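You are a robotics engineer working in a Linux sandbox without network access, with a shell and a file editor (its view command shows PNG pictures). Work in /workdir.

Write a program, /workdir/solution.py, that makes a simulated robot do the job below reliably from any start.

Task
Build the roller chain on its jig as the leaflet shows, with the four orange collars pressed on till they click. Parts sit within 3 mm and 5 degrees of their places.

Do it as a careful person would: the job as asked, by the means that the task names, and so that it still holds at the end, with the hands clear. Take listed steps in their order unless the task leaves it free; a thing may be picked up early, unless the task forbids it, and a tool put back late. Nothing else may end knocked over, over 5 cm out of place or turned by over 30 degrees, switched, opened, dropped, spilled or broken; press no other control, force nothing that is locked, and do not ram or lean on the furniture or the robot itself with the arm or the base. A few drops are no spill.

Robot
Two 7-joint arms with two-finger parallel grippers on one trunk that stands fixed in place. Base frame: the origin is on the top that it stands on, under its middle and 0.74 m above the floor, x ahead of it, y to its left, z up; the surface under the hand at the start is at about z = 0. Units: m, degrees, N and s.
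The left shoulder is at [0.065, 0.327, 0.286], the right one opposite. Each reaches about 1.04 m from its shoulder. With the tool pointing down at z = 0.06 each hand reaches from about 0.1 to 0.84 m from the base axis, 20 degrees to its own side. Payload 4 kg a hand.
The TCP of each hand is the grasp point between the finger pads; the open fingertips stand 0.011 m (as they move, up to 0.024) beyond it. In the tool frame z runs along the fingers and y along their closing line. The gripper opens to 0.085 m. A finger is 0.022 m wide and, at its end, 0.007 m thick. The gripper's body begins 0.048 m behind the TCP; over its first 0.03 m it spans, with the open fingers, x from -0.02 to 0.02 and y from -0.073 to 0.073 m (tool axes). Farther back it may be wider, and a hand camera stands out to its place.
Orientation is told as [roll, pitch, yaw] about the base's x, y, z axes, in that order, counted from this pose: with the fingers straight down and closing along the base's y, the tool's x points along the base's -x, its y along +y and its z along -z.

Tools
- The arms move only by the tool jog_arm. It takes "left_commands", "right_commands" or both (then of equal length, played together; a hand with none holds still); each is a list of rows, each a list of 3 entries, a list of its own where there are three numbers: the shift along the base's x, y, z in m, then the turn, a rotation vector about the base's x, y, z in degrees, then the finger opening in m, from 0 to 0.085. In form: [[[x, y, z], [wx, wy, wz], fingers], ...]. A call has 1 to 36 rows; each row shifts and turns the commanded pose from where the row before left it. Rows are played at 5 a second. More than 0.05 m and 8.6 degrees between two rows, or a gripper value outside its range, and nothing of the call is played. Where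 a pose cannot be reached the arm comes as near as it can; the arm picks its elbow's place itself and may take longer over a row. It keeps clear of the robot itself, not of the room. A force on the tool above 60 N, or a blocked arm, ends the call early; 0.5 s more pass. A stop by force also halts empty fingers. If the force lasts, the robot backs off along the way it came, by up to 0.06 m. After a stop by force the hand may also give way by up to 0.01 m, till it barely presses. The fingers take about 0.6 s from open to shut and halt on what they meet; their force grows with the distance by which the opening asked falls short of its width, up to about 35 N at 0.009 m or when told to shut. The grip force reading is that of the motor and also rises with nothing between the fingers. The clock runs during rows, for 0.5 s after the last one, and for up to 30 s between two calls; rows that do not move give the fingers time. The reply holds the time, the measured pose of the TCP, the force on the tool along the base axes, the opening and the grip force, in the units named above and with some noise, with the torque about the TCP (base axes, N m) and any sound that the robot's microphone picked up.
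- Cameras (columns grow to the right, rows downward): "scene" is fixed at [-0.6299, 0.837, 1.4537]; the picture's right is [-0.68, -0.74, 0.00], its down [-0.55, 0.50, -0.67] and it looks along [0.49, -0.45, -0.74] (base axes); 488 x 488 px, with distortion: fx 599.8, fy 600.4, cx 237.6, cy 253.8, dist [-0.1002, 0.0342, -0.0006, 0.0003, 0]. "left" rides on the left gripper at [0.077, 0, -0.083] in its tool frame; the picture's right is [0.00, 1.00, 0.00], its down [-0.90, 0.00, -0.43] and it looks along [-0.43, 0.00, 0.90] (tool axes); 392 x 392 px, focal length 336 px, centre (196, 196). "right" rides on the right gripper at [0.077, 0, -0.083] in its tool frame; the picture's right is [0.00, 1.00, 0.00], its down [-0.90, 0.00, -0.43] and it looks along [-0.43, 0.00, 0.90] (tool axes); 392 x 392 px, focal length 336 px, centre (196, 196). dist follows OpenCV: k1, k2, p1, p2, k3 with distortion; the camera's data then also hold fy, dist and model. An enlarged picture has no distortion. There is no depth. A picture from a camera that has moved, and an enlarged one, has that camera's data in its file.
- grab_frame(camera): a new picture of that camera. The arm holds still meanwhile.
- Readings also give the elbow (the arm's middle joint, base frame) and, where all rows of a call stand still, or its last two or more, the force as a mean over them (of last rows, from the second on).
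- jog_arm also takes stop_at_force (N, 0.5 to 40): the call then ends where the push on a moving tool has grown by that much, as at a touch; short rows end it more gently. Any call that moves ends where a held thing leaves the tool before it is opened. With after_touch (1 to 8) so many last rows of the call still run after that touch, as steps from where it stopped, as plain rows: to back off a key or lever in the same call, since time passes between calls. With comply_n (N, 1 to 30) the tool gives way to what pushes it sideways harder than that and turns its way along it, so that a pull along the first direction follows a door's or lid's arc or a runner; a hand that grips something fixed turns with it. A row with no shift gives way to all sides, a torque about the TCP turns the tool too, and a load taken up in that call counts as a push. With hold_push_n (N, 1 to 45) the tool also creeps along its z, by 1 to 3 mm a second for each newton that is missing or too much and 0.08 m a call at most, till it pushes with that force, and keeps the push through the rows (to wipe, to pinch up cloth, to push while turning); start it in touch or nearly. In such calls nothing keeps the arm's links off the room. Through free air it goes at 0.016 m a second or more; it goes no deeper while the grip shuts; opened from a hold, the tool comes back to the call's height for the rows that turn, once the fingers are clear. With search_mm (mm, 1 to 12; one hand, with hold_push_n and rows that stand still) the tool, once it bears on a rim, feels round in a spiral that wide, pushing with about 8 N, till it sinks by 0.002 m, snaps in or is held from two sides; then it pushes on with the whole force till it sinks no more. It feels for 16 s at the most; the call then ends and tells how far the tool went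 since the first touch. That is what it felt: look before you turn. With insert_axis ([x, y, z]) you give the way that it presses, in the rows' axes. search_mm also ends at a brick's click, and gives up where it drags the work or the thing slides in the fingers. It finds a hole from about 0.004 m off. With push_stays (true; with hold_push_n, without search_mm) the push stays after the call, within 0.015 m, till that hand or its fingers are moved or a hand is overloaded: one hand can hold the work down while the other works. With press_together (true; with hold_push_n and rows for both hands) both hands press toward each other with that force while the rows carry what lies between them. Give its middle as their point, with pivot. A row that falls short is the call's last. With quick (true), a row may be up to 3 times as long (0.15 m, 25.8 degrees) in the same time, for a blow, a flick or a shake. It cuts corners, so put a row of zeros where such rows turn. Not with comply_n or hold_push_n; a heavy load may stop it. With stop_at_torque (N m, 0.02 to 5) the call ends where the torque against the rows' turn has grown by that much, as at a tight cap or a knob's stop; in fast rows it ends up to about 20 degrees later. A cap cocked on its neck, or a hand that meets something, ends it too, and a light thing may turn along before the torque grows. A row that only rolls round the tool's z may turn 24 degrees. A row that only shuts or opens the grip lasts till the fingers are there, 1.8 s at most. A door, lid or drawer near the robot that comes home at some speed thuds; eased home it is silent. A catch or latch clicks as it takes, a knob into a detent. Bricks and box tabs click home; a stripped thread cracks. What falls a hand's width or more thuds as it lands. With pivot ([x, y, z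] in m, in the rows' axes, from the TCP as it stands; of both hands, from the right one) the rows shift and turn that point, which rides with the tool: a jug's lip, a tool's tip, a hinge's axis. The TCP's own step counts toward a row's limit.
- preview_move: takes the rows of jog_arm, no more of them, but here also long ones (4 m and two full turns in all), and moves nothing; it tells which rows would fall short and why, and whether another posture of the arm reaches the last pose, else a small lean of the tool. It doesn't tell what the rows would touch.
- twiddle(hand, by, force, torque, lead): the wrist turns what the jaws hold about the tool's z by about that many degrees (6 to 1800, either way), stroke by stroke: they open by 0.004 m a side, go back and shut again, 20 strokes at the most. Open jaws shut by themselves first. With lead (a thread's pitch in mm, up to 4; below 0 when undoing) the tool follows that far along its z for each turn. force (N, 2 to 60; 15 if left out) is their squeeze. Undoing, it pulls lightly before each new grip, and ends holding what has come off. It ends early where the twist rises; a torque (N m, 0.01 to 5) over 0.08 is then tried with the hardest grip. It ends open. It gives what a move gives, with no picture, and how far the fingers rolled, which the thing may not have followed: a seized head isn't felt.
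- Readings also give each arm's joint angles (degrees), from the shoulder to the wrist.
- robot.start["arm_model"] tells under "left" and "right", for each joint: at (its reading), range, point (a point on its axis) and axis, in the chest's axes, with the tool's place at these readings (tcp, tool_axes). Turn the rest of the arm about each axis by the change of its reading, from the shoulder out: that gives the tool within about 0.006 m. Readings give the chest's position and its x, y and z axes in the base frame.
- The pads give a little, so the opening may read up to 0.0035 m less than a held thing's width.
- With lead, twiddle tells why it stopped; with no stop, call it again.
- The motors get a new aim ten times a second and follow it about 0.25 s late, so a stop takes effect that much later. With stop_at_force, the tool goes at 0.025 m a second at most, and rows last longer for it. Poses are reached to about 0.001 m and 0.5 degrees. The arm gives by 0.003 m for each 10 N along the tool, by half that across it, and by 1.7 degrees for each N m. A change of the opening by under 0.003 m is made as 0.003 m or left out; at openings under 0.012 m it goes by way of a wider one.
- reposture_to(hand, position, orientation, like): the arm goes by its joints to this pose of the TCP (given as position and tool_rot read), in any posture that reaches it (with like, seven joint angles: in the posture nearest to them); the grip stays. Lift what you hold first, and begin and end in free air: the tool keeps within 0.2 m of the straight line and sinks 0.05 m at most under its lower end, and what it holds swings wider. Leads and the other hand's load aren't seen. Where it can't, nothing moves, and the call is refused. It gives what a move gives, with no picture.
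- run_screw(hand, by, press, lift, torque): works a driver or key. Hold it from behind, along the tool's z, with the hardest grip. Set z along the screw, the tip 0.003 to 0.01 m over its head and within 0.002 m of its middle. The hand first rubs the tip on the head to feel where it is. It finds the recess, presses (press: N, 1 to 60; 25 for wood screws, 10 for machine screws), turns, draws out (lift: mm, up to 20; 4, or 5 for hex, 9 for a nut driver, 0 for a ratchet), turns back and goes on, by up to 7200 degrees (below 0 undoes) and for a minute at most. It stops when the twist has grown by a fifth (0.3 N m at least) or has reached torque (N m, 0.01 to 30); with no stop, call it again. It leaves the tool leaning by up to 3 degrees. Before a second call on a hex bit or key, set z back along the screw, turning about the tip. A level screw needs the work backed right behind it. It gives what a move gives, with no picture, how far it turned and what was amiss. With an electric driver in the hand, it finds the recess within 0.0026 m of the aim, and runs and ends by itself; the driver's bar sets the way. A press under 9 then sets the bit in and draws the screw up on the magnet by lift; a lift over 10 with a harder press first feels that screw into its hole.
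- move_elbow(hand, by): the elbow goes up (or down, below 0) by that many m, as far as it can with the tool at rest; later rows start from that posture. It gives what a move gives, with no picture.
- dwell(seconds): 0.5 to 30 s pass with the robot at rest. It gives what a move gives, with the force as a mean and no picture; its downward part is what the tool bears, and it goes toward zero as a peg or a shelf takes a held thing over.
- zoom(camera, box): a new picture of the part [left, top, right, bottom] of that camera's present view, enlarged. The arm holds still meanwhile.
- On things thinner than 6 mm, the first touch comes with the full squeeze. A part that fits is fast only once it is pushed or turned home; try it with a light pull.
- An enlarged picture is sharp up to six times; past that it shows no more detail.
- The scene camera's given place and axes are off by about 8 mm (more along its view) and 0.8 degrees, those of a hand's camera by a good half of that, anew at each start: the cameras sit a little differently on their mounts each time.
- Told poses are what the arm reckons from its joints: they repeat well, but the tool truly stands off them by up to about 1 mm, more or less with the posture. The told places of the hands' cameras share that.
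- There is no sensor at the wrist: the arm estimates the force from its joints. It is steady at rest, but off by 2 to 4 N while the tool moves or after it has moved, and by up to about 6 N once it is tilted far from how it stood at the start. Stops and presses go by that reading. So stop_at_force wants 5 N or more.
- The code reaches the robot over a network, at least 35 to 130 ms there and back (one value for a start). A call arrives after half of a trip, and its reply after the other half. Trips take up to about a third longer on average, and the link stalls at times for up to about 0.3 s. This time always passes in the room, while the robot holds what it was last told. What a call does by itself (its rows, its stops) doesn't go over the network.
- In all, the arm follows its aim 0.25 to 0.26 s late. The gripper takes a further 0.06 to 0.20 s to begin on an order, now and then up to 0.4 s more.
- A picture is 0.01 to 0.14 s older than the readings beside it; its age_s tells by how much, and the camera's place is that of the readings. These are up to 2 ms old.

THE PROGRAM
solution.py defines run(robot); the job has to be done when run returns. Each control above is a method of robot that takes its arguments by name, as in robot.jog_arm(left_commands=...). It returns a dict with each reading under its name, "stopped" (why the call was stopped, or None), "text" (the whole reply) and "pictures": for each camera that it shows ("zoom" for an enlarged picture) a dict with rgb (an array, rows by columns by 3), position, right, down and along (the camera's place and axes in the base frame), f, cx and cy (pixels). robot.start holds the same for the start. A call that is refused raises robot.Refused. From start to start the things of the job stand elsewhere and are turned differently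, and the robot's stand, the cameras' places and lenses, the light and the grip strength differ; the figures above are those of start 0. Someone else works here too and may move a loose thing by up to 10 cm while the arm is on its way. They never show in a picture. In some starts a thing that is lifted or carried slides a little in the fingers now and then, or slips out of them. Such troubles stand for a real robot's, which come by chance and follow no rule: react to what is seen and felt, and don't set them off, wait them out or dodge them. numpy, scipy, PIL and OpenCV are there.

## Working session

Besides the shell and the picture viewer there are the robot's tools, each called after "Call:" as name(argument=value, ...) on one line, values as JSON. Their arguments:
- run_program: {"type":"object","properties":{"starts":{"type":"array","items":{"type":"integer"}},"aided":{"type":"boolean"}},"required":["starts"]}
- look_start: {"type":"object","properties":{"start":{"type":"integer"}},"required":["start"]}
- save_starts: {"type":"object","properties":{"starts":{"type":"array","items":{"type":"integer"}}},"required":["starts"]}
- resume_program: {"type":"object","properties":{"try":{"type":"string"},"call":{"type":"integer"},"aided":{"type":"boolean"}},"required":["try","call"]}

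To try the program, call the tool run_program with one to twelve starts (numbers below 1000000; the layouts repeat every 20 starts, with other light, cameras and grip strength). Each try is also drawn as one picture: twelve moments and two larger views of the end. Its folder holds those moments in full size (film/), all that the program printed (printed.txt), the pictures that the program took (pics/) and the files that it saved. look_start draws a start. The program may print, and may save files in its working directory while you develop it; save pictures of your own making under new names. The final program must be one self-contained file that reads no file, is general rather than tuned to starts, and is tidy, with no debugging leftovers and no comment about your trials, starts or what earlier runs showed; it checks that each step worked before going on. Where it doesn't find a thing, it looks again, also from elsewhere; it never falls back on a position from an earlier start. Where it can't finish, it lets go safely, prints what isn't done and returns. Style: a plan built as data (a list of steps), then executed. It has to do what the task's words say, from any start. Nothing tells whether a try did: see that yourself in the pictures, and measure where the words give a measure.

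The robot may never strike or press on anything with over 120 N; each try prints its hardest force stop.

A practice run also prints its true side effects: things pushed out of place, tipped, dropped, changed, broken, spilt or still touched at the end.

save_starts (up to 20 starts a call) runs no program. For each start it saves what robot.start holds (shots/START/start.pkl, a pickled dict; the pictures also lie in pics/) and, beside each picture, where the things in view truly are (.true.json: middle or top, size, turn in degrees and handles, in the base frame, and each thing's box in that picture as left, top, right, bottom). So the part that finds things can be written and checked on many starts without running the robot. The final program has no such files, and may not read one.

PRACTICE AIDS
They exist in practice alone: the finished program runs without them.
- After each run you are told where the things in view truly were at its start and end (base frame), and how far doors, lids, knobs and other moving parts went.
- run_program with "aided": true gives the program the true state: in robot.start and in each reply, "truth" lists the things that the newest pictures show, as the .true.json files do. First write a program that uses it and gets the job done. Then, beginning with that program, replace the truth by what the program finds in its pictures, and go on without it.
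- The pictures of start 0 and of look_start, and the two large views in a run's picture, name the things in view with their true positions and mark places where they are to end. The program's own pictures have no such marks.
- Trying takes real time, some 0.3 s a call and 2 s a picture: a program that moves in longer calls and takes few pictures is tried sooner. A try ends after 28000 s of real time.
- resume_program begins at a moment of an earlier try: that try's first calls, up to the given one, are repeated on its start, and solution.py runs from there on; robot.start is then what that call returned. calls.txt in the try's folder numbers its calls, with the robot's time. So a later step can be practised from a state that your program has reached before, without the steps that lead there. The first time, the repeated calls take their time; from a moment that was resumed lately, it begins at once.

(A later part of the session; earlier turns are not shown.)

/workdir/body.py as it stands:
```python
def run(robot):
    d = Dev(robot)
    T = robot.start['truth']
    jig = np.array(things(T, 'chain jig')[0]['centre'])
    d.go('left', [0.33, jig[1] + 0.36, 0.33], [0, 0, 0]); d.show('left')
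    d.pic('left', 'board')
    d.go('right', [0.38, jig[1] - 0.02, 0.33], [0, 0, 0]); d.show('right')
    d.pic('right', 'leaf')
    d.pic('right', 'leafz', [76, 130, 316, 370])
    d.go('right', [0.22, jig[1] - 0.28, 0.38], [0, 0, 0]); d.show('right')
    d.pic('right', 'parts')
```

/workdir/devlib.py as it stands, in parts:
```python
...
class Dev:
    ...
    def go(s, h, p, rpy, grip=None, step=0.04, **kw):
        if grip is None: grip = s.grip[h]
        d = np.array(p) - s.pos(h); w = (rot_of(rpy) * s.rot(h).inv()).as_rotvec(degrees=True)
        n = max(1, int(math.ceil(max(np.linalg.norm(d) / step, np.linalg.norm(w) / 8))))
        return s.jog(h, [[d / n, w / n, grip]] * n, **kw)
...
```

Call:
run_program(starts=[0,1,2,3,4,5,6,7,8,9], aided=true)

```text
start 0: the program ran to its end; ended at 8 s after 7 calls; force stops 0; side effects: none; picture: runs/005_start0/film.png
truly, at the start (base frame, m): chain jig middle [0.27, 0.12, 0.019], turned -90.0 degrees; chain pin middle [0.403, 0.509, 0.034], turned -85.0 degrees; chain pin middle [0.408, 0.458, 0.034], turned -15.0 degrees; chain pin middle [0.412, 0.406, 0.034], turned 55.0 degrees; chain pin middle [0.417, 0.354, 0.034], turned 125.0 degrees; carrier peg middle [0.467, 0.472, 0.04], turned 95.0 degrees; carrier peg middle [0.473, 0.402, 0.04], turned 95.0 degrees; outer plate middle [0.153, -0.155, 0.022], turned -89.0 degrees; outer plate middle [0.154, -0.267, 0.022], turned -89.0 degrees; outer plate middle [0.213, -0.154, 0.022], turned -89.0 degrees; outer plate middle [0.214, -0.266, 0.022], turned -89.0 degrees; inner link middle [0.445, -0.002, 0.015], turned -116.0 degrees; inner link middle [0.31, -0.247, 0.015], turned -86.0 degrees; inner link middle [0.418, -0.162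, 0.015], turned -128.0 degrees; snap collar middle [0.349, 0.505, 0.015], turned 95.0 degrees; snap collar middle [0.353, 0.453, 0.015], turned 95.0 degrees
truly, at the end (base frame, m): chain jig middle [0.27, 0.12, 0.019], turned -90.0 degrees; chain pin middle [0.403, 0.509, 0.034], turned -85.0 degrees; chain pin middle [0.408, 0.458, 0.034], turned -15.0 degrees; chain pin middle [0.412, 0.406, 0.034], turned 55.0 degrees; chain pin middle [0.417, 0.354, 0.034], turned 125.0 degrees; carrier peg middle [0.467, 0.472, 0.04], turned 95.0 degrees; carrier peg middle [0.473, 0.402, 0.04], turned 95.0 degrees; outer plate middle [0.153, -0.155, 0.022], turned -89.0 degrees; outer plate middle [0.154, -0.267, 0.022], turned -89.0 degrees; outer plate middle [0.213, -0.154, 0.022], turned -89.0 degrees; outer plate middle [0.214, -0.266, 0.022], turned -89.0 degrees; inner link middle [0.445, -0.002, 0.015], turned -116.0 degrees; inner link middle [0.31, -0.247, 0.015], turned -86.0 degrees; inner link middle [0.418, -0.162, 0.015], turned -128.0 degrees; snap collar middle [0.349, 0.505, 0.015], turned 95.0 degrees; snap collar middle [0.353, 0.453, 0.015], turned 95.0 degrees
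 t=2.1 position=[0.3304, 0.4793, 0.3302] tool_rot=[0.0, 0.0, 0.1] contact_force=[-0.5, -0.1, 0.1] opening=0.085 grasp_force=0.0 joint angles=[93.0, -51.6, 57.3, 103.4, 43.2, 105.5, 145.1] [40.0, -360.0]
 t=4.5 position=[0.3802, 0.0999, 0.331] tool_rot=[0.0, 0.0, 0.0] contact_force=[-0.3, 0.5, -0.3] opening=0.085 grasp_force=0.2 joint angles=[46.3, 32.7, -13.9, 58.3, 7.5, 89.8, 121.8] [330.0, -60.0]
 t=7.8 position=[0.2207, -0.16, 0.3793] tool_rot=[-0.1, 0.0, 0.0] contact_force=[2.1, -0.1, 0.2] opening=0.085 grasp_force=0.0 joint angles=[34.6, -10.9, -9.0, 102.6, -1.7, 88.2, 136.6] [360.0, -40.0]

start 1: the program ran to its end; ended at 8 s after 7 calls; force stops 0; side effects: none; picture: runs/005_start1/film.png
truly, at the start (base frame, m): chain jig middle [0.27, 0.32, 0.019], turned -90.0 degrees; chain pin middle [0.236, 0.749, 0.034], turned -106.0 degrees; chain pin middle [0.222, 0.7, 0.034], turned -36.0 degrees; chain pin middle [0.207, 0.65, 0.034], turned 34.0 degrees; chain pin middle [0.192, 0.6, 0.034], turned 104.0 degrees; carrier peg middle [0.282, 0.691, 0.04], turned 74.0 degrees; carrier peg middle [0.262, 0.624, 0.04], turned 74.0 degrees; outer plate middle [0.234, 0.054, 0.022], turned -99.0 degrees; outer plate middle [0.217, -0.057, 0.022], turned -99.0 degrees; outer plate middle [0.293, 0.045, 0.022], turned -99.0 degrees; outer plate middle [0.276, -0.066, 0.022], turned -99.0 degrees; inner link middle [0.377, 0.059, 0.015], turned -81.0 degrees; inner link middle [0.405, -0.093, 0.015], turned -101.0 degrees; inner link middle [0.492, 0.038, 0.015], turned -113.0 degrees; snap collar middle [0.183, 0.765, 0.015], turned 74.0 degrees; snap collar middle [0.169, 0.715, 0.015], turned 74.0 degrees
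truly, at the end (base frame, m): chain jig middle [0.27, 0.32, 0.019], turned -90.0 degrees; chain pin middle [0.236, 0.749, 0.034], turned -106.0 degrees; chain pin middle [0.222, 0.7, 0.034], turned -36.0 degrees; chain pin middle [0.207, 0.65, 0.034], turned 34.0 degrees; chain pin middle [0.192, 0.6, 0.034], turned 104.0 degrees; carrier peg middle [0.282, 0.691, 0.04], turned 74.0 degrees; carrier peg middle [0.262, 0.624, 0.04], turned 74.0 degrees; outer plate middle [0.234, 0.054, 0.022], turned -99.0 degrees; outer plate middle [0.217, -0.057, 0.022], turned -99.0 degrees; outer plate middle [0.293, 0.045, 0.022], turned -99.0 degrees; outer plate middle [0.276, -0.066, 0.022], turned -99.0 degrees; inner link middle [0.377, 0.059, 0.015], turned -81.0 degrees; inner link middle [0.405, -0.093, 0.015], turned -101.0 degrees; inner link middle [0.492, 0.038, 0.015], turned -113.0 degrees; snap collar middle [0.169, 0.715, 0.015], turned 74.0 degrees; snap collar middle [0.154, 0.665, 0.015], turned 74.0 degrees
 t=2.0 position=[0.3308, 0.6791, 0.3306] tool_rot=[0.0, 0.2, -0.1] contact_force=[0.4, 0.7, 0.7] opening=0.0852 grasp_force=0.1 joint angles=[-54.8, 18.3, -3.6, 80.1, 1.3, 81.8, -128.7] [350.0, -50.0]
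 t=5.0 position=[0.3785, 0.231, 0.3301] tool_rot=[0.2, -0.1, 0.0] contact_force=[1.1, -0.5, -1.7] opening=0.0852 grasp_force=0.1 joint angles=[60.3, 60.2, -0.9, 2.5, 0.8, 117.1, 119.7] [290.0, -50.0]
 t=8.1 position=[0.2202, 0.0395, 0.3796] tool_rot=[0.3, -0.2, 0.0] contact_force=[0.3, 0.9, -2.6] opening=0.0852 grasp_force=0.1 joint angles=[61.9, 12.1, -5.9, 79.5, 1.3, 88.1, 112.3] [300.0, -60.0]

start 2: the program ran to its end; ended at 7 s after 7 calls; force stops 0; side effects: none; picture: runs/005_start2/film.png
truly, at the start (base frame, m): chain jig middle [0.27, 0.22, 0.019], turned -90.0 degrees; chain pin middle [0.307, 0.614, 0.034], turned -115.0 degrees; chain pin middle [0.285, 0.567, 0.034], turned -45.0 degrees; chain pin middle [0.263, 0.52, 0.034], turned 25.0 degrees; chain pin middle [0.241, 0.473, 0.034], turned 95.0 degrees; carrier peg middle [0.343, 0.55, 0.04], turned 65.0 degrees; carrier peg middle [0.313, 0.487, 0.04], turned 65.0 degrees; outer plate middle [0.14, -0.083, 0.022], turned -59.0 degrees; outer plate middle [0.197, -0.18, 0.022], turned -59.0 degrees; outer plate middle [0.192, -0.053, 0.022], turned -59.0 degrees; outer plate middle [0.249, -0.149, 0.022], turned -59.0 degrees; inner link middle [0.349, -0.039, 0.015], turned -95.0 degrees; inner link middle [0.366, -0.154, 0.015], turned -106.0 degrees; inner link middle [0.466, -0.113, 0.015], turned -88.0 degrees; snap collar middle [0.257, 0.638, 0.015], turned 65.0 degrees; snap collar middle [0.235, 0.591, 0.015], turned 65.0 degrees
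truly, at the end (base frame, m): chain jig middle [0.27, 0.22, 0.019], turned -90.0 degrees; chain pin middle [0.307, 0.614, 0.034], turned -115.0 degrees; chain pin middle [0.285, 0.567, 0.034], turned -45.0 degrees; chain pin middle [0.263, 0.52, 0.034], turned 25.0 degrees; chain pin middle [0.241, 0.473, 0.034], turned 95.0 degrees; carrier peg middle [0.343, 0.55, 0.04], turned 65.0 degrees; carrier peg middle [0.313, 0.487, 0.04], turned 65.0 degrees; outer plate middle [0.14, -0.083, 0.022], turned -59.0 degrees; outer plate middle [0.197, -0.18, 0.022], turned -59.0 degrees; outer plate middle [0.192, -0.053, 0.022], turned -59.0 degrees; outer plate middle [0.249, -0.149, 0.022], turned -59.0 degrees; inner link middle [0.349, -0.039, 0.015], turned -95.0 degrees; inner link middle [0.366, -0.154, 0.015], turned -106.0 degrees; inner link middle [0.466, -0.113, 0.015], turned -88.0 degrees; snap collar middle [0.257, 0.638, 0.015], turned 65.0 degrees; snap collar middle [0.235, 0.591, 0.015], turned 65.0 degrees
 t=1.9 position=[0.3304, 0.5796, 0.3304] tool_rot=[0.2, 0.0, -0.1] contact_force=[-1.2, -0.2, -0.4] opening=0.085 grasp_force=0.2 joint angles=[-8.1, 8.8, 41.1, 94.5, -5.8, 78.8, -130.0] [310.0, -50.0]
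 t=3.5 position=[0.3793, 0.2, 0.3297] tool_rot=[-0.2, 0.0, 0.0] contact_force=[1.3, 0.2, -2.1] opening=0.085 grasp_force=0.1 joint angles=[59.8, 48.2, 3.9, 28.3, -2.9, 103.7, 122.1] [310.0, -60.0]
 t=6.7 position=[0.2208, -0.0594, 0.38] tool_rot=[-0.1, 0.0, 0.0] contact_force=[1.5, -0.1, -1.4] opening=0.085 grasp_force=0.1 joint angles=[60.6, 0.1, 1.5, 93.0, 0.1, 87.0, 121.0] [290.0, -50.0]

start 3: the program ran to its end; ended at 9 s after 7 calls; force stops 0; side effects: none; picture: runs/005_start3/film.png
truly, at the start (base frame, m): chain jig middle [0.27, 0.02, 0.019], turned -90.0 degrees; chain pin middle [0.245, 0.454, 0.034], turned -67.0 degrees; chain pin middle [0.265, 0.406, 0.034], turned 3.0 degrees; chain pin middle [0.285, 0.358, 0.034], turned 73.0 degrees; chain pin middle [0.305, 0.31, 0.034], turned 143.0 degrees; carrier peg middle [0.317, 0.437, 0.04], turned 113.0 degrees; carrier peg middle [0.344, 0.373, 0.04], turned 113.0 degrees; outer plate middle [0.184, -0.226, 0.022], turned -101.0 degrees; outer plate middle [0.163, -0.336, 0.022], turned -101.0 degrees; outer plate middle [0.243, -0.237, 0.022], turned -101.0 degrees; outer plate middle [0.222, -0.347, 0.022], turned -101.0 degrees; inner link middle [0.357, -0.225, 0.015], turned -106.0 degrees; inner link middle [0.522, -0.229, 0.015], turned -73.0 degrees; inner link middle [0.395, -0.342, 0.015], turned -60.0 degrees; snap collar middle [0.194, 0.432, 0.015], turned 113.0 degrees; snap collar middle [0.214, 0.385, 0.015], turned 113.0 degrees
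truly, at the end (base frame, m): chain jig middle [0.27, 0.02, 0.019], turned -90.0 degrees; chain pin middle [0.245, 0.454, 0.034], turned -67.0 degrees; chain pin middle [0.265, 0.406, 0.034], turned 3.0 degrees; chain pin middle [0.285, 0.358, 0.034], turned 73.0 degrees; chain pin middle [0.305, 0.31, 0.034], turned 143.0 degrees; carrier peg middle [0.317, 0.437, 0.04], turned 113.0 degrees; carrier peg middle [0.344, 0.373, 0.04], turned 113.0 degrees; outer plate middle [0.184, -0.226, 0.022], turned -101.0 degrees; outer plate middle [0.163, -0.336, 0.022], turned -101.0 degrees; outer plate middle [0.243, -0.237, 0.022], turned -101.0 degrees; outer plate middle [0.222, -0.347, 0.022], turned -101.0 degrees; inner link middle [0.357, -0.225, 0.015], turned -106.0 degrees; inner link middle [0.522, -0.229, 0.015], turned -73.0 degrees; inner link middle [0.395, -0.342, 0.015], turned -60.0 degrees; snap collar middle [0.194, 0.432, 0.015], turned 113.0 degrees; snap collar middle [0.214, 0.385, 0.015], turned 113.0 degrees
 t=3.9 position=[0.3297, 0.3804, 0.3303] tool_rot=[-0.1, -0.1, 0.1] contact_force=[-1.0, -0.2, 0.1] opening=0.0851 grasp_force=0.1 joint angles=[-80.4, 37.7, -115.2, 105.2, 33.6, 92.4, 141.2] [60.0, -360.0]
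 t=6.1 position=[0.3802, -0.0007, 0.3296] tool_rot=[-0.2, -0.1, 0.0] contact_force=[0.8, -1.4, 0.4] opening=0.0851 grasp_force=0.1 joint angles=[13.7, 29.6, -55.0, 75.5, 24.0, 86.9, 113.7] [320.0, -90.0]
 t=8.9 position=[0.2196, -0.2594, 0.3805] tool_rot=[0.2, -0.1, 0.1] contact_force=[1.4, -0.3, -0.2] opening=0.0851 grasp_force=0.0 joint angles=[-15.9, -21.7, -21.5, 107.6, -8.0, 92.6, 175.4] [360.0, -110.0]

start 4: the program ran to its end; ended at 10 s after 7 calls; force stops 0; side effects: none; picture: runs/005_start4/film.png
truly, at the start (base frame, m): chain jig middle [0.27, 0.02, 0.019], turned -90.0 degrees; chain pin middle [0.374, 0.414, 0.034], turned -123.0 degrees; chain pin middle [0.346, 0.37, 0.034], turned -53.0 degrees; chain pin middle [0.318, 0.327, 0.034], turned 17.0 degrees; chain pin middle [0.289, 0.283, 0.034], turned 87.0 degrees; carrier peg middle [0.401, 0.345, 0.04], turned 57.0 degrees; carrier peg middle [0.363, 0.286, 0.04], turned 57.0 degrees; outer plate middle [0.185, -0.253, 0.022], turned -89.0 degrees; outer plate middle [0.188, -0.365, 0.022], turned -89.0 degrees; outer plate middle [0.245, -0.251, 0.022], turned -89.0 degrees; outer plate middle [0.248, -0.363, 0.022], turned -89.0 degrees; inner link middle [0.334, -0.23, 0.015], turned -116.0 degrees; inner link middle [0.357, -0.356, 0.015], turned -84.0 degrees; inner link middle [0.426, -0.258, 0.015], turned -113.0 degrees; snap collar middle [0.328, 0.444, 0.015], turned 57.0 degrees; snap collar middle [0.3, 0.4, 0.015], turned 57.0 degrees
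truly, at the end (base frame, m): chain jig middle [0.27, 0.02, 0.019], turned -90.0 degrees; chain pin middle [0.374, 0.414, 0.034], turned -123.0 degrees; chain pin middle [0.346, 0.37, 0.034], turned -53.0 degrees; chain pin middle [0.318, 0.327, 0.034], turned 17.0 degrees; chain pin middle [0.289, 0.283, 0.034], turned 87.0 degrees; carrier peg middle [0.401, 0.345, 0.04], turned 57.0 degrees; carrier peg middle [0.363, 0.286, 0.04], turned 57.0 degrees; outer plate middle [0.185, -0.253, 0.022], turned -89.0 degrees; outer plate middle [0.188, -0.365, 0.022], turned -89.0 degrees; outer plate middle [0.245, -0.251, 0.022], turned -89.0 degrees; outer plate middle [0.248, -0.363, 0.022], turned -89.0 degrees; inner link middle [0.334, -0.23, 0.015], turned -116.0 degrees; inner link middle [0.357, -0.356, 0.015], turned -84.0 degrees; inner link middle [0.426, -0.258, 0.015], turned -113.0 degrees; snap collar middle [0.328, 0.444, 0.015], turned 57.0 degrees; snap collar middle [0.3, 0.4, 0.015], turned 57.0 degrees
 t=3.8 position=[0.3292, 0.3803, 0.3294] tool_rot=[-0.3, -0.2, 0.0] contact_force=[1.1, -1.2, 0.1] opening=0.0852 grasp_force=0.0 joint angles=[-80.4, 38.1, -115.6, 105.4, 33.8, 92.4, 140.9] [60.0, -360.0]
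 t=5.9 position=[0.3798, -0.0003, 0.3289] tool_rot=[-0.2, 0.1, 0.0] contact_force=[-0.5, -0.1, -0.3] opening=0.0852 grasp_force=0.0 joint angles=[11.4, 32.0, -61.3, 75.4, 27.7, 88.4, 110.5] [310.0, -90.0]
 t=9.6 position=[0.2195, -0.2605, 0.3812] tool_rot=[0.2, -0.1, 0.1] contact_force=[-0.4, 2.4, -1.2] opening=0.0852 grasp_force=0.1 joint angles=[-15.8, -21.7, -21.3, 107.5, -7.9, 92.7, 175.5] [360.0, -110.0]

start 5: the program ran to its end; ended at 8 s after 7 calls; force stops 0; side effects: none; picture: runs/005_start5/film.png
truly, at the start (base frame, m): chain jig middle [0.27, 0.32, 0.019], turned -90.0 degrees; chain pin middle [0.198, 0.742, 0.034], turned -62.0 degrees; chain pin middle [0.223, 0.697, 0.034], turned 8.0 degrees; chain pin middle [0.247, 0.651, 0.034], turned 78.0 degrees; chain pin middle [0.272, 0.605, 0.034], turned 148.0 degrees; carrier peg middle [0.271, 0.733, 0.04], turned 118.0 degrees; carrier peg middle [0.304, 0.671, 0.04], turned 118.0 degrees; outer plate middle [0.256, 0.075, 0.022], turned -71.0 degrees; outer plate middle [0.292, -0.031, 0.022], turned -71.0 degrees; inner link middle [0.39, 0.086, 0.015], turned -103.0 degrees; inner link middle [0.384, -0.102, 0.015], turned -119.0 degrees; inner link middle [0.534, 0.045, 0.015], turned -59.0 degrees; snap collar middle [0.15, 0.716, 0.015], turned 118.0 degrees; snap collar middle [0.174, 0.671, 0.015], turned 118.0 degrees; snap collar middle [0.199, 0.625, 0.015], turned 118.0 degrees; snap collar middle [0.224, 0.579, 0.015], turned 118.0 degrees
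truly, at the end (base frame, m): chain jig middle [0.27, 0.32, 0.019], turned -90.0 degrees; chain pin middle [0.198, 0.742, 0.034], turned -62.0 degrees; chain pin middle [0.223, 0.697, 0.034], turned 8.0 degrees; chain pin middle [0.247, 0.651, 0.034], turned 78.0 degrees; chain pin middle [0.272, 0.605, 0.034], turned 148.0 degrees; carrier peg middle [0.271, 0.733, 0.04], turned 118.0 degrees; carrier peg middle [0.304, 0.671, 0.04], turned 118.0 degrees; outer plate middle [0.199, 0.055, 0.022], turned -71.0 degrees; outer plate middle [0.236, -0.051, 0.022], turned -71.0 degrees; outer plate middle [0.256, 0.075, 0.022], turned -71.0 degrees; outer plate middle [0.292, -0.031, 0.022], turned -71.0 degrees; inner link middle [0.39, 0.086, 0.015], turned -103.0 degrees; inner link middle [0.384, -0.102, 0.015], turned -119.0 degrees; inner link middle [0.534, 0.045, 0.015], turned -59.0 degrees; snap collar middle [0.15, 0.716, 0.015], turned 118.0 degrees; snap collar middle [0.174, 0.671, 0.015], turned 118.0 degrees
 t=3.0 position=[0.3297, 0.6804, 0.3302] tool_rot=[0.1, 0.1, 0.2] contact_force=[0.6, -0.8, -1.0] opening=0.0853 grasp_force=0.1 joint angles=[-48.0, 18.0, 6.4, 80.5, -1.9, 81.6, -125.8] [350.0, -50.0]
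 t=5.3 position=[0.3761, 0.2268, 0.3363] tool_rot=[0.0, 0.0, 0.2] contact_force=[2.0, 0.0, 0.4] opening=0.0853 grasp_force=0.0 joint angles=[60.4, 58.8, 4.0, 4.2, -3.8, 117.0, 120.1] [290.0, -50.0]
 t=8.3 position=[0.2195, 0.0399, 0.3799] tool_rot=[0.1, -0.1, 0.2] contact_force=[0.5, 0.6, 1.8] opening=0.0853 grasp_force=0.0 joint angles=[68.2, 12.0, 2.2, 79.4, -0.4, 88.5, 114.2] [300.0, -60.0]

start 6: the program ran to its end; ended at 8 s after 7 calls; force stops 0; side effects: none; picture: runs/005_start6/film.png
truly, at the start (base frame, m): chain jig middle [0.27, 0.32, 0.019], turned -90.0 degrees; chain pin middle [0.248, 0.706, 0.034], turned -111.0 degrees; chain pin middle [0.229, 0.657, 0.034], turned -41.0 degrees; chain pin middle [0.211, 0.608, 0.034], turned 29.0 degrees; chain pin middle [0.192, 0.56, 0.034], turned 99.0 degrees; carrier peg middle [0.288, 0.644, 0.04], turned 69.0 degrees; carrier peg middle [0.263, 0.579, 0.04], turned 69.0 degrees; outer plate middle [0.268, 0.013, 0.022], turned -90.0 degrees; outer plate middle [0.268, -0.099, 0.022], turned -90.0 degrees; outer plate middle [0.328, 0.013, 0.022], turned -90.0 degrees; outer plate middle [0.328, -0.099, 0.022], turned -90.0 degrees; inner link middle [0.395, 0.152, 0.015], turned -84.0 degrees; inner link middle [0.424, -0.088, 0.015], turned -117.0 degrees; inner link middle [0.481, 0.018, 0.015], turned -105.0 degrees; snap collar middle [0.197, 0.725, 0.015], turned 69.0 degrees; snap collar middle [0.178, 0.677, 0.015], turned 69.0 degrees
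truly, at the end (base frame, m): chain jig middle [0.27, 0.32, 0.019], turned -90.0 degrees; chain pin middle [0.248, 0.706, 0.034], turned -111.0 degrees; chain pin middle [0.229, 0.657, 0.034], turned -41.0 degrees; chain pin middle [0.211, 0.608, 0.034], turned 29.0 degrees; chain pin middle [0.192, 0.56, 0.034], turned 99.0 degrees; carrier peg middle [0.288, 0.644, 0.04], turned 69.0 degrees; carrier peg middle [0.263, 0.579, 0.04], turned 69.0 degrees; outer plate middle [0.268, 0.013, 0.022], turned -90.0 degrees; outer plate middle [0.268, -0.099, 0.022], turned -90.0 degrees; outer plate middle [0.328, 0.013, 0.022], turned -90.0 degrees; outer plate middle [0.328, -0.099, 0.022], turned -90.0 degrees; inner link middle [0.395, 0.152, 0.015], turned -84.0 degrees; inner link middle [0.424, -0.088, 0.015], turned -117.0 degrees; inner link middle [0.481, 0.018, 0.015], turned -105.0 degrees; snap collar middle [0.197, 0.725, 0.015], turned 69.0 degrees; snap collar middle [0.178, 0.677, 0.015], turned 69.0 degrees
 t=2.0 position=[0.3305, 0.6793, 0.3305] tool_rot=[-0.1, 0.2, -0.1] contact_force=[-0.9, -0.6, -1.2] opening=0.0851 grasp_force=0.1 joint angles=[-57.7, 18.6, -7.7, 79.9, 2.6, 81.8, -129.9] [350.0, -50.0]
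 t=4.7 position=[0.3786, 0.232, 0.3256] tool_rot=[0.1, 0.0, 0.0] contact_force=[0.3, 0.7, -0.1] opening=0.0851 grasp_force=0.0 joint angles=[60.2, 58.8, -1.7, 6.6, 1.6, 114.5, 119.5] [290.0, -50.0]
 t=8.3 position=[0.2202, 0.0401, 0.3802] tool_rot=[0.1, 0.0, 0.0] contact_force=[0.7, 0.5, -0.8] opening=0.0851 grasp_force=0.1 joint angles=[63.0, 12.3, -4.3, 79.1, 0.9, 88.5, 112.7] [300.0, -60.0]

start 7: the program ran to its end; ended at 9 s after 7 calls; force stops 0; side effects: none; picture: runs/005_start7/film.png
truly, at the start (base frame, m): chain jig middle [0.27, 0.02, 0.019], turned -90.0 degrees; chain pin middle [0.362, 0.449, 0.034], turned -82.0 degrees; chain pin middle [0.369, 0.398, 0.034], turned -12.0 degrees; chain pin middle [0.376, 0.346, 0.034], turned 58.0 degrees; chain pin middle [0.383, 0.294, 0.034], turned 128.0 degrees; carrier peg middle [0.427, 0.414, 0.04], turned 98.0 degrees; carrier peg middle [0.436, 0.345, 0.04], turned 98.0 degrees; outer plate middle [0.177, -0.228, 0.022], turned -86.0 degrees; outer plate middle [0.185, -0.34, 0.022], turned -86.0 degrees; outer plate middle [0.237, -0.224, 0.022], turned -86.0 degrees; outer plate middle [0.245, -0.336, 0.022], turned -86.0 degrees; inner link middle [0.37, -0.214, 0.015], turned -105.0 degrees; inner link middle [0.39, -0.33, 0.015], turned -100.0 degrees; inner link middle [0.518, -0.295, 0.015], turned -119.0 degrees; snap collar middle [0.307, 0.442, 0.015], turned 98.0 degrees; snap collar middle [0.314, 0.39, 0.015], turned 98.0 degrees
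truly, at the end (base frame, m): chain jig middle [0.27, 0.02, 0.019], turned -90.0 degrees; chain pin middle [0.362, 0.449, 0.034], turned -82.0 degrees; chain pin middle [0.369, 0.398, 0.034], turned -12.0 degrees; chain pin middle [0.376, 0.346, 0.034], turned 58.0 degrees; chain pin middle [0.383, 0.294, 0.034], turned 128.0 degrees; carrier peg middle [0.427, 0.414, 0.04], turned 98.0 degrees; carrier peg middle [0.436, 0.345, 0.04], turned 98.0 degrees; outer plate middle [0.177, -0.228, 0.022], turned -86.0 degrees; outer plate middle [0.185, -0.34, 0.022], turned -86.0 degrees; outer plate middle [0.237, -0.224, 0.022], turned -86.0 degrees; outer plate middle [0.245, -0.336, 0.022], turned -86.0 degrees; inner link middle [0.37, -0.214, 0.015], turned -105.0 degrees; inner link middle [0.39, -0.33, 0.015], turned -100.0 degrees; inner link middle [0.518, -0.295, 0.015], turned -119.0 degrees; snap collar middle [0.307, 0.442, 0.015], turned 98.0 degrees; snap collar middle [0.314, 0.39, 0.015], turned 98.0 degrees
 t=4.1 position=[0.3305, 0.3794, 0.3297] tool_rot=[0.0, 0.0, 0.1] contact_force=[-2.0, -1.0, -0.2] opening=0.0853 grasp_force=0.0 joint angles=[-81.7, 35.6, -113.8, 105.1, 32.2, 90.9, 143.7] [60.0, -360.0]
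 t=6.3 position=[0.3794, 0.0005, 0.33] tool_rot=[-0.2, -0.1, 0.0] contact_force=[0.1, -0.3, 0.3] opening=0.0853 grasp_force=0.0 joint angles=[14.0, 29.6, -55.0, 75.4, 24.0, 87.0, 113.6] [320.0, -90.0]
 t=9.1 position=[0.2199, -0.2609, 0.3796] tool_rot=[0.3, -0.2, 0.1] contact_force=[0.3, 0.1, 0.9] opening=0.0853 grasp_force=0.2 joint angles=[-15.5, -21.7, -20.9, 107.8, -7.9, 92.3, 175.7] [360.0, -110.0]

start 8: the program ran to its end; ended at 8 s after 7 calls; force stops 0; side effects: none; picture: runs/005_start8/film.png
truly, at the start (base frame, m): chain jig middle [0.27, 0.32, 0.019], turned -90.0 degrees; chain pin middle [0.279, 0.708, 0.034], turned -122.0 degrees; chain pin middle [0.251, 0.663, 0.034], turned -52.0 degrees; chain pin middle [0.224, 0.619, 0.034], turned 18.0 degrees; carrier peg middle [0.307, 0.639, 0.04], turned 58.0 degrees; carrier peg middle [0.27, 0.58, 0.04], turned 58.0 degrees; outer plate middle [0.129, 0.051, 0.022], turned -57.0 degrees; outer plate middle [0.19, -0.042, 0.022], turned -57.0 degrees; outer plate middle [0.179, 0.084, 0.022], turned -57.0 degrees; outer plate middle [0.24, -0.009, 0.022], turned -57.0 degrees; inner link middle [0.381, 0.092, 0.015], turned -72.0 degrees; inner link middle [0.381, -0.054, 0.015], turned -92.0 degrees; inner link middle [0.494, 0.021, 0.015], turned -70.0 degrees; snap collar middle [0.232, 0.737, 0.015], turned 58.0 degrees; snap collar middle [0.205, 0.693, 0.015], turned 58.0 degrees; snap collar middle [0.177, 0.649, 0.015], turned 58.0 degrees
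truly, at the end (base frame, m): chain jig middle [0.27, 0.32, 0.019], turned -90.0 degrees; chain pin middle [0.279, 0.708, 0.034], turned -122.0 degrees; chain pin middle [0.251, 0.663, 0.034], turned -52.0 degrees; chain pin middle [0.224, 0.619, 0.034], turned 18.0 degrees; chain pin middle [0.196, 0.575, 0.034], turned 88.0 degrees; carrier peg middle [0.307, 0.639, 0.04], turned 58.0 degrees; carrier peg middle [0.27, 0.58, 0.04], turned 58.0 degrees; outer plate middle [0.129, 0.051, 0.022], turned -57.0 degrees; outer plate middle [0.19, -0.042, 0.022], turned -57.0 degrees; outer plate middle [0.179, 0.084, 0.022], turned -57.0 degrees; outer plate middle [0.24, -0.009, 0.022], turned -57.0 degrees; inner link middle [0.381, 0.092, 0.015], turned -72.0 degrees; inner link middle [0.381, -0.054, 0.015], turned -92.0 degrees; inner link middle [0.494, 0.021, 0.015], turned -70.0 degrees; snap collar middle [0.232, 0.737, 0.015], turned 58.0 degrees; snap collar middle [0.205, 0.693, 0.015], turned 58.0 degrees
 t=2.1 position=[0.3296, 0.6795, 0.3304] tool_rot=[0.1, 0.3, 0.0] contact_force=[0.2, -0.6, -0.3] opening=0.0853 grasp_force=0.0 joint angles=[-42.3, 18.1, 14.2, 80.6, -4.1, 81.9, -123.6] [350.0, -60.0]
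 t=4.9 position=[0.3787, 0.2382, 0.3174] tool_rot=[0.1, -0.1, -0.2] contact_force=[0.1, 0.1, 1.5] opening=0.0853 grasp_force=0.1 joint angles=[60.6, 61.3, -1.4, 2.5, 1.4, 116.1, 119.2] [290.0, -50.0]
 t=7.9 position=[0.2194, 0.04, 0.3801] tool_rot=[0.1, 0.0, 0.4] contact_force=[0.0, -0.7, 2.3] opening=0.0853 grasp_force=0.0 joint angles=[64.0, 12.2, -3.2, 79.2, 0.7, 88.5, 113.2] [300.0, -60.0]

start 9: the program ran to its end; ended at 10 s after 7 calls; force stops 0; side effects: none; picture: runs/005_start9/film.png
truly, at the start (base frame, m): chain jig middle [0.27, 0.02, 0.019], turned -90.0 degrees; chain pin middle [0.305, 0.431, 0.034], turned -78.0 degrees; chain pin middle [0.316, 0.38, 0.034], turned -8.0 degrees; chain pin middle [0.327, 0.329, 0.034], turned 62.0 degrees; chain pin middle [0.338, 0.278, 0.034], turned 132.0 degrees; carrier peg middle [0.372, 0.401, 0.04], turned 102.0 degrees; carrier peg middle [0.387, 0.333, 0.04], turned 102.0 degrees; outer plate middle [0.174, -0.256, 0.022], turned -71.0 degrees; outer plate middle [0.211, -0.361, 0.022], turned -71.0 degrees; outer plate middle [0.23, -0.236, 0.022], turned -71.0 degrees; outer plate middle [0.268, -0.341, 0.022], turned -71.0 degrees; inner link middle [0.384, -0.136, 0.015], turned -119.0 degrees; inner link middle [0.385, -0.354, 0.015], turned -70.0 degrees; inner link middle [0.531, -0.203, 0.015], turned -93.0 degrees; snap collar middle [0.251, 0.419, 0.015], turned 102.0 degrees; snap collar middle [0.262, 0.368, 0.015], turned 102.0 degrees
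truly, at the end (base frame, m): chain jig middle [0.27, 0.02, 0.019], turned -90.0 degrees; chain pin middle [0.305, 0.431, 0.034], turned -78.0 degrees; chain pin middle [0.316, 0.38, 0.034], turned -8.0 degrees; chain pin middle [0.327, 0.329, 0.034], turned 62.0 degrees; chain pin middle [0.338, 0.278, 0.034], turned 132.0 degrees; carrier peg middle [0.372, 0.401, 0.04], turned 102.0 degrees; carrier peg middle [0.387, 0.333, 0.04], turned 102.0 degrees; outer plate middle [0.174, -0.256, 0.022], turned -71.0 degrees; outer plate middle [0.211, -0.361, 0.022], turned -71.0 degrees; outer plate middle [0.23, -0.236, 0.022], turned -71.0 degrees; outer plate middle [0.268, -0.341, 0.022], turned -71.0 degrees; inner link middle [0.384, -0.136, 0.015], turned -119.0 degrees; inner link middle [0.385, -0.354, 0.015], turned -70.0 degrees; inner link middle [0.531, -0.203, 0.015], turned -93.0 degrees; snap collar middle [0.251, 0.419, 0.015], turned 102.0 degrees; snap collar middle [0.262, 0.368, 0.015], turned 102.0 degrees
 t=4.4 position=[0.33, 0.3802, 0.3302] tool_rot=[-0.2, -0.3, 0.1] contact_force=[1.3, 0.0, -2.0] opening=0.0851 grasp_force=0.0 joint angles=[-98.2, 19.3, -107.8, 105.2, 18.4, 81.1, 166.4] [60.0, -360.0]
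 t=6.5 position=[0.3794, 0.0006, 0.3302] tool_rot=[-0.2, 0.1, -0.1] contact_force=[-0.7, -1.4, 0.3] opening=0.0851 grasp_force=0.1 joint angles=[12.0, 31.5, -60.0, 75.1, 27.0, 88.3, 111.0] [310.0, -90.0]
 t=10.1 position=[0.2206, -0.2607, 0.3798] tool_rot=[0.3, -0.2, 0.1] contact_force=[-0.1, -0.8, 0.2] opening=0.0851 grasp_force=0.1 joint angles=[-15.3, -21.6, -20.9, 107.8, -7.8, 92.3, 175.5] [360.0, -110.0]
```

```bash
cd /workdir; sed -i 's/; d.show(.*)//' body.py; python3 - <<'EOF'
s=open('/workdir/body.py').read()
s=s.replace("d.go('right', [0.38, jig[1] - 0.02, 0.33], [0, 0, 0])","d.go('right', [0.38, min(0.2, jig[1] - 0.02), 0.33], [0, 0, 0])")
open('/workdir/body.py','w').write(s)
EOF
cat devlib.py body.py > solution.py
python3 -c "
from PIL import Image
M=Image.new('RGB',(392*5,392*4))
for i in range(10):
    M.paste(Image.open(f'runs/005_start{i}/leaf.png').rotate(180),((i%5)*392,(i//5)*392))
    M.paste(Image.open(f'runs/005_start{i}/leafz.png').rotate(180),((i%5)*392,(i//5+2)*392))
M.save('tmp/a.png')
"
```

```text
(no output)
```

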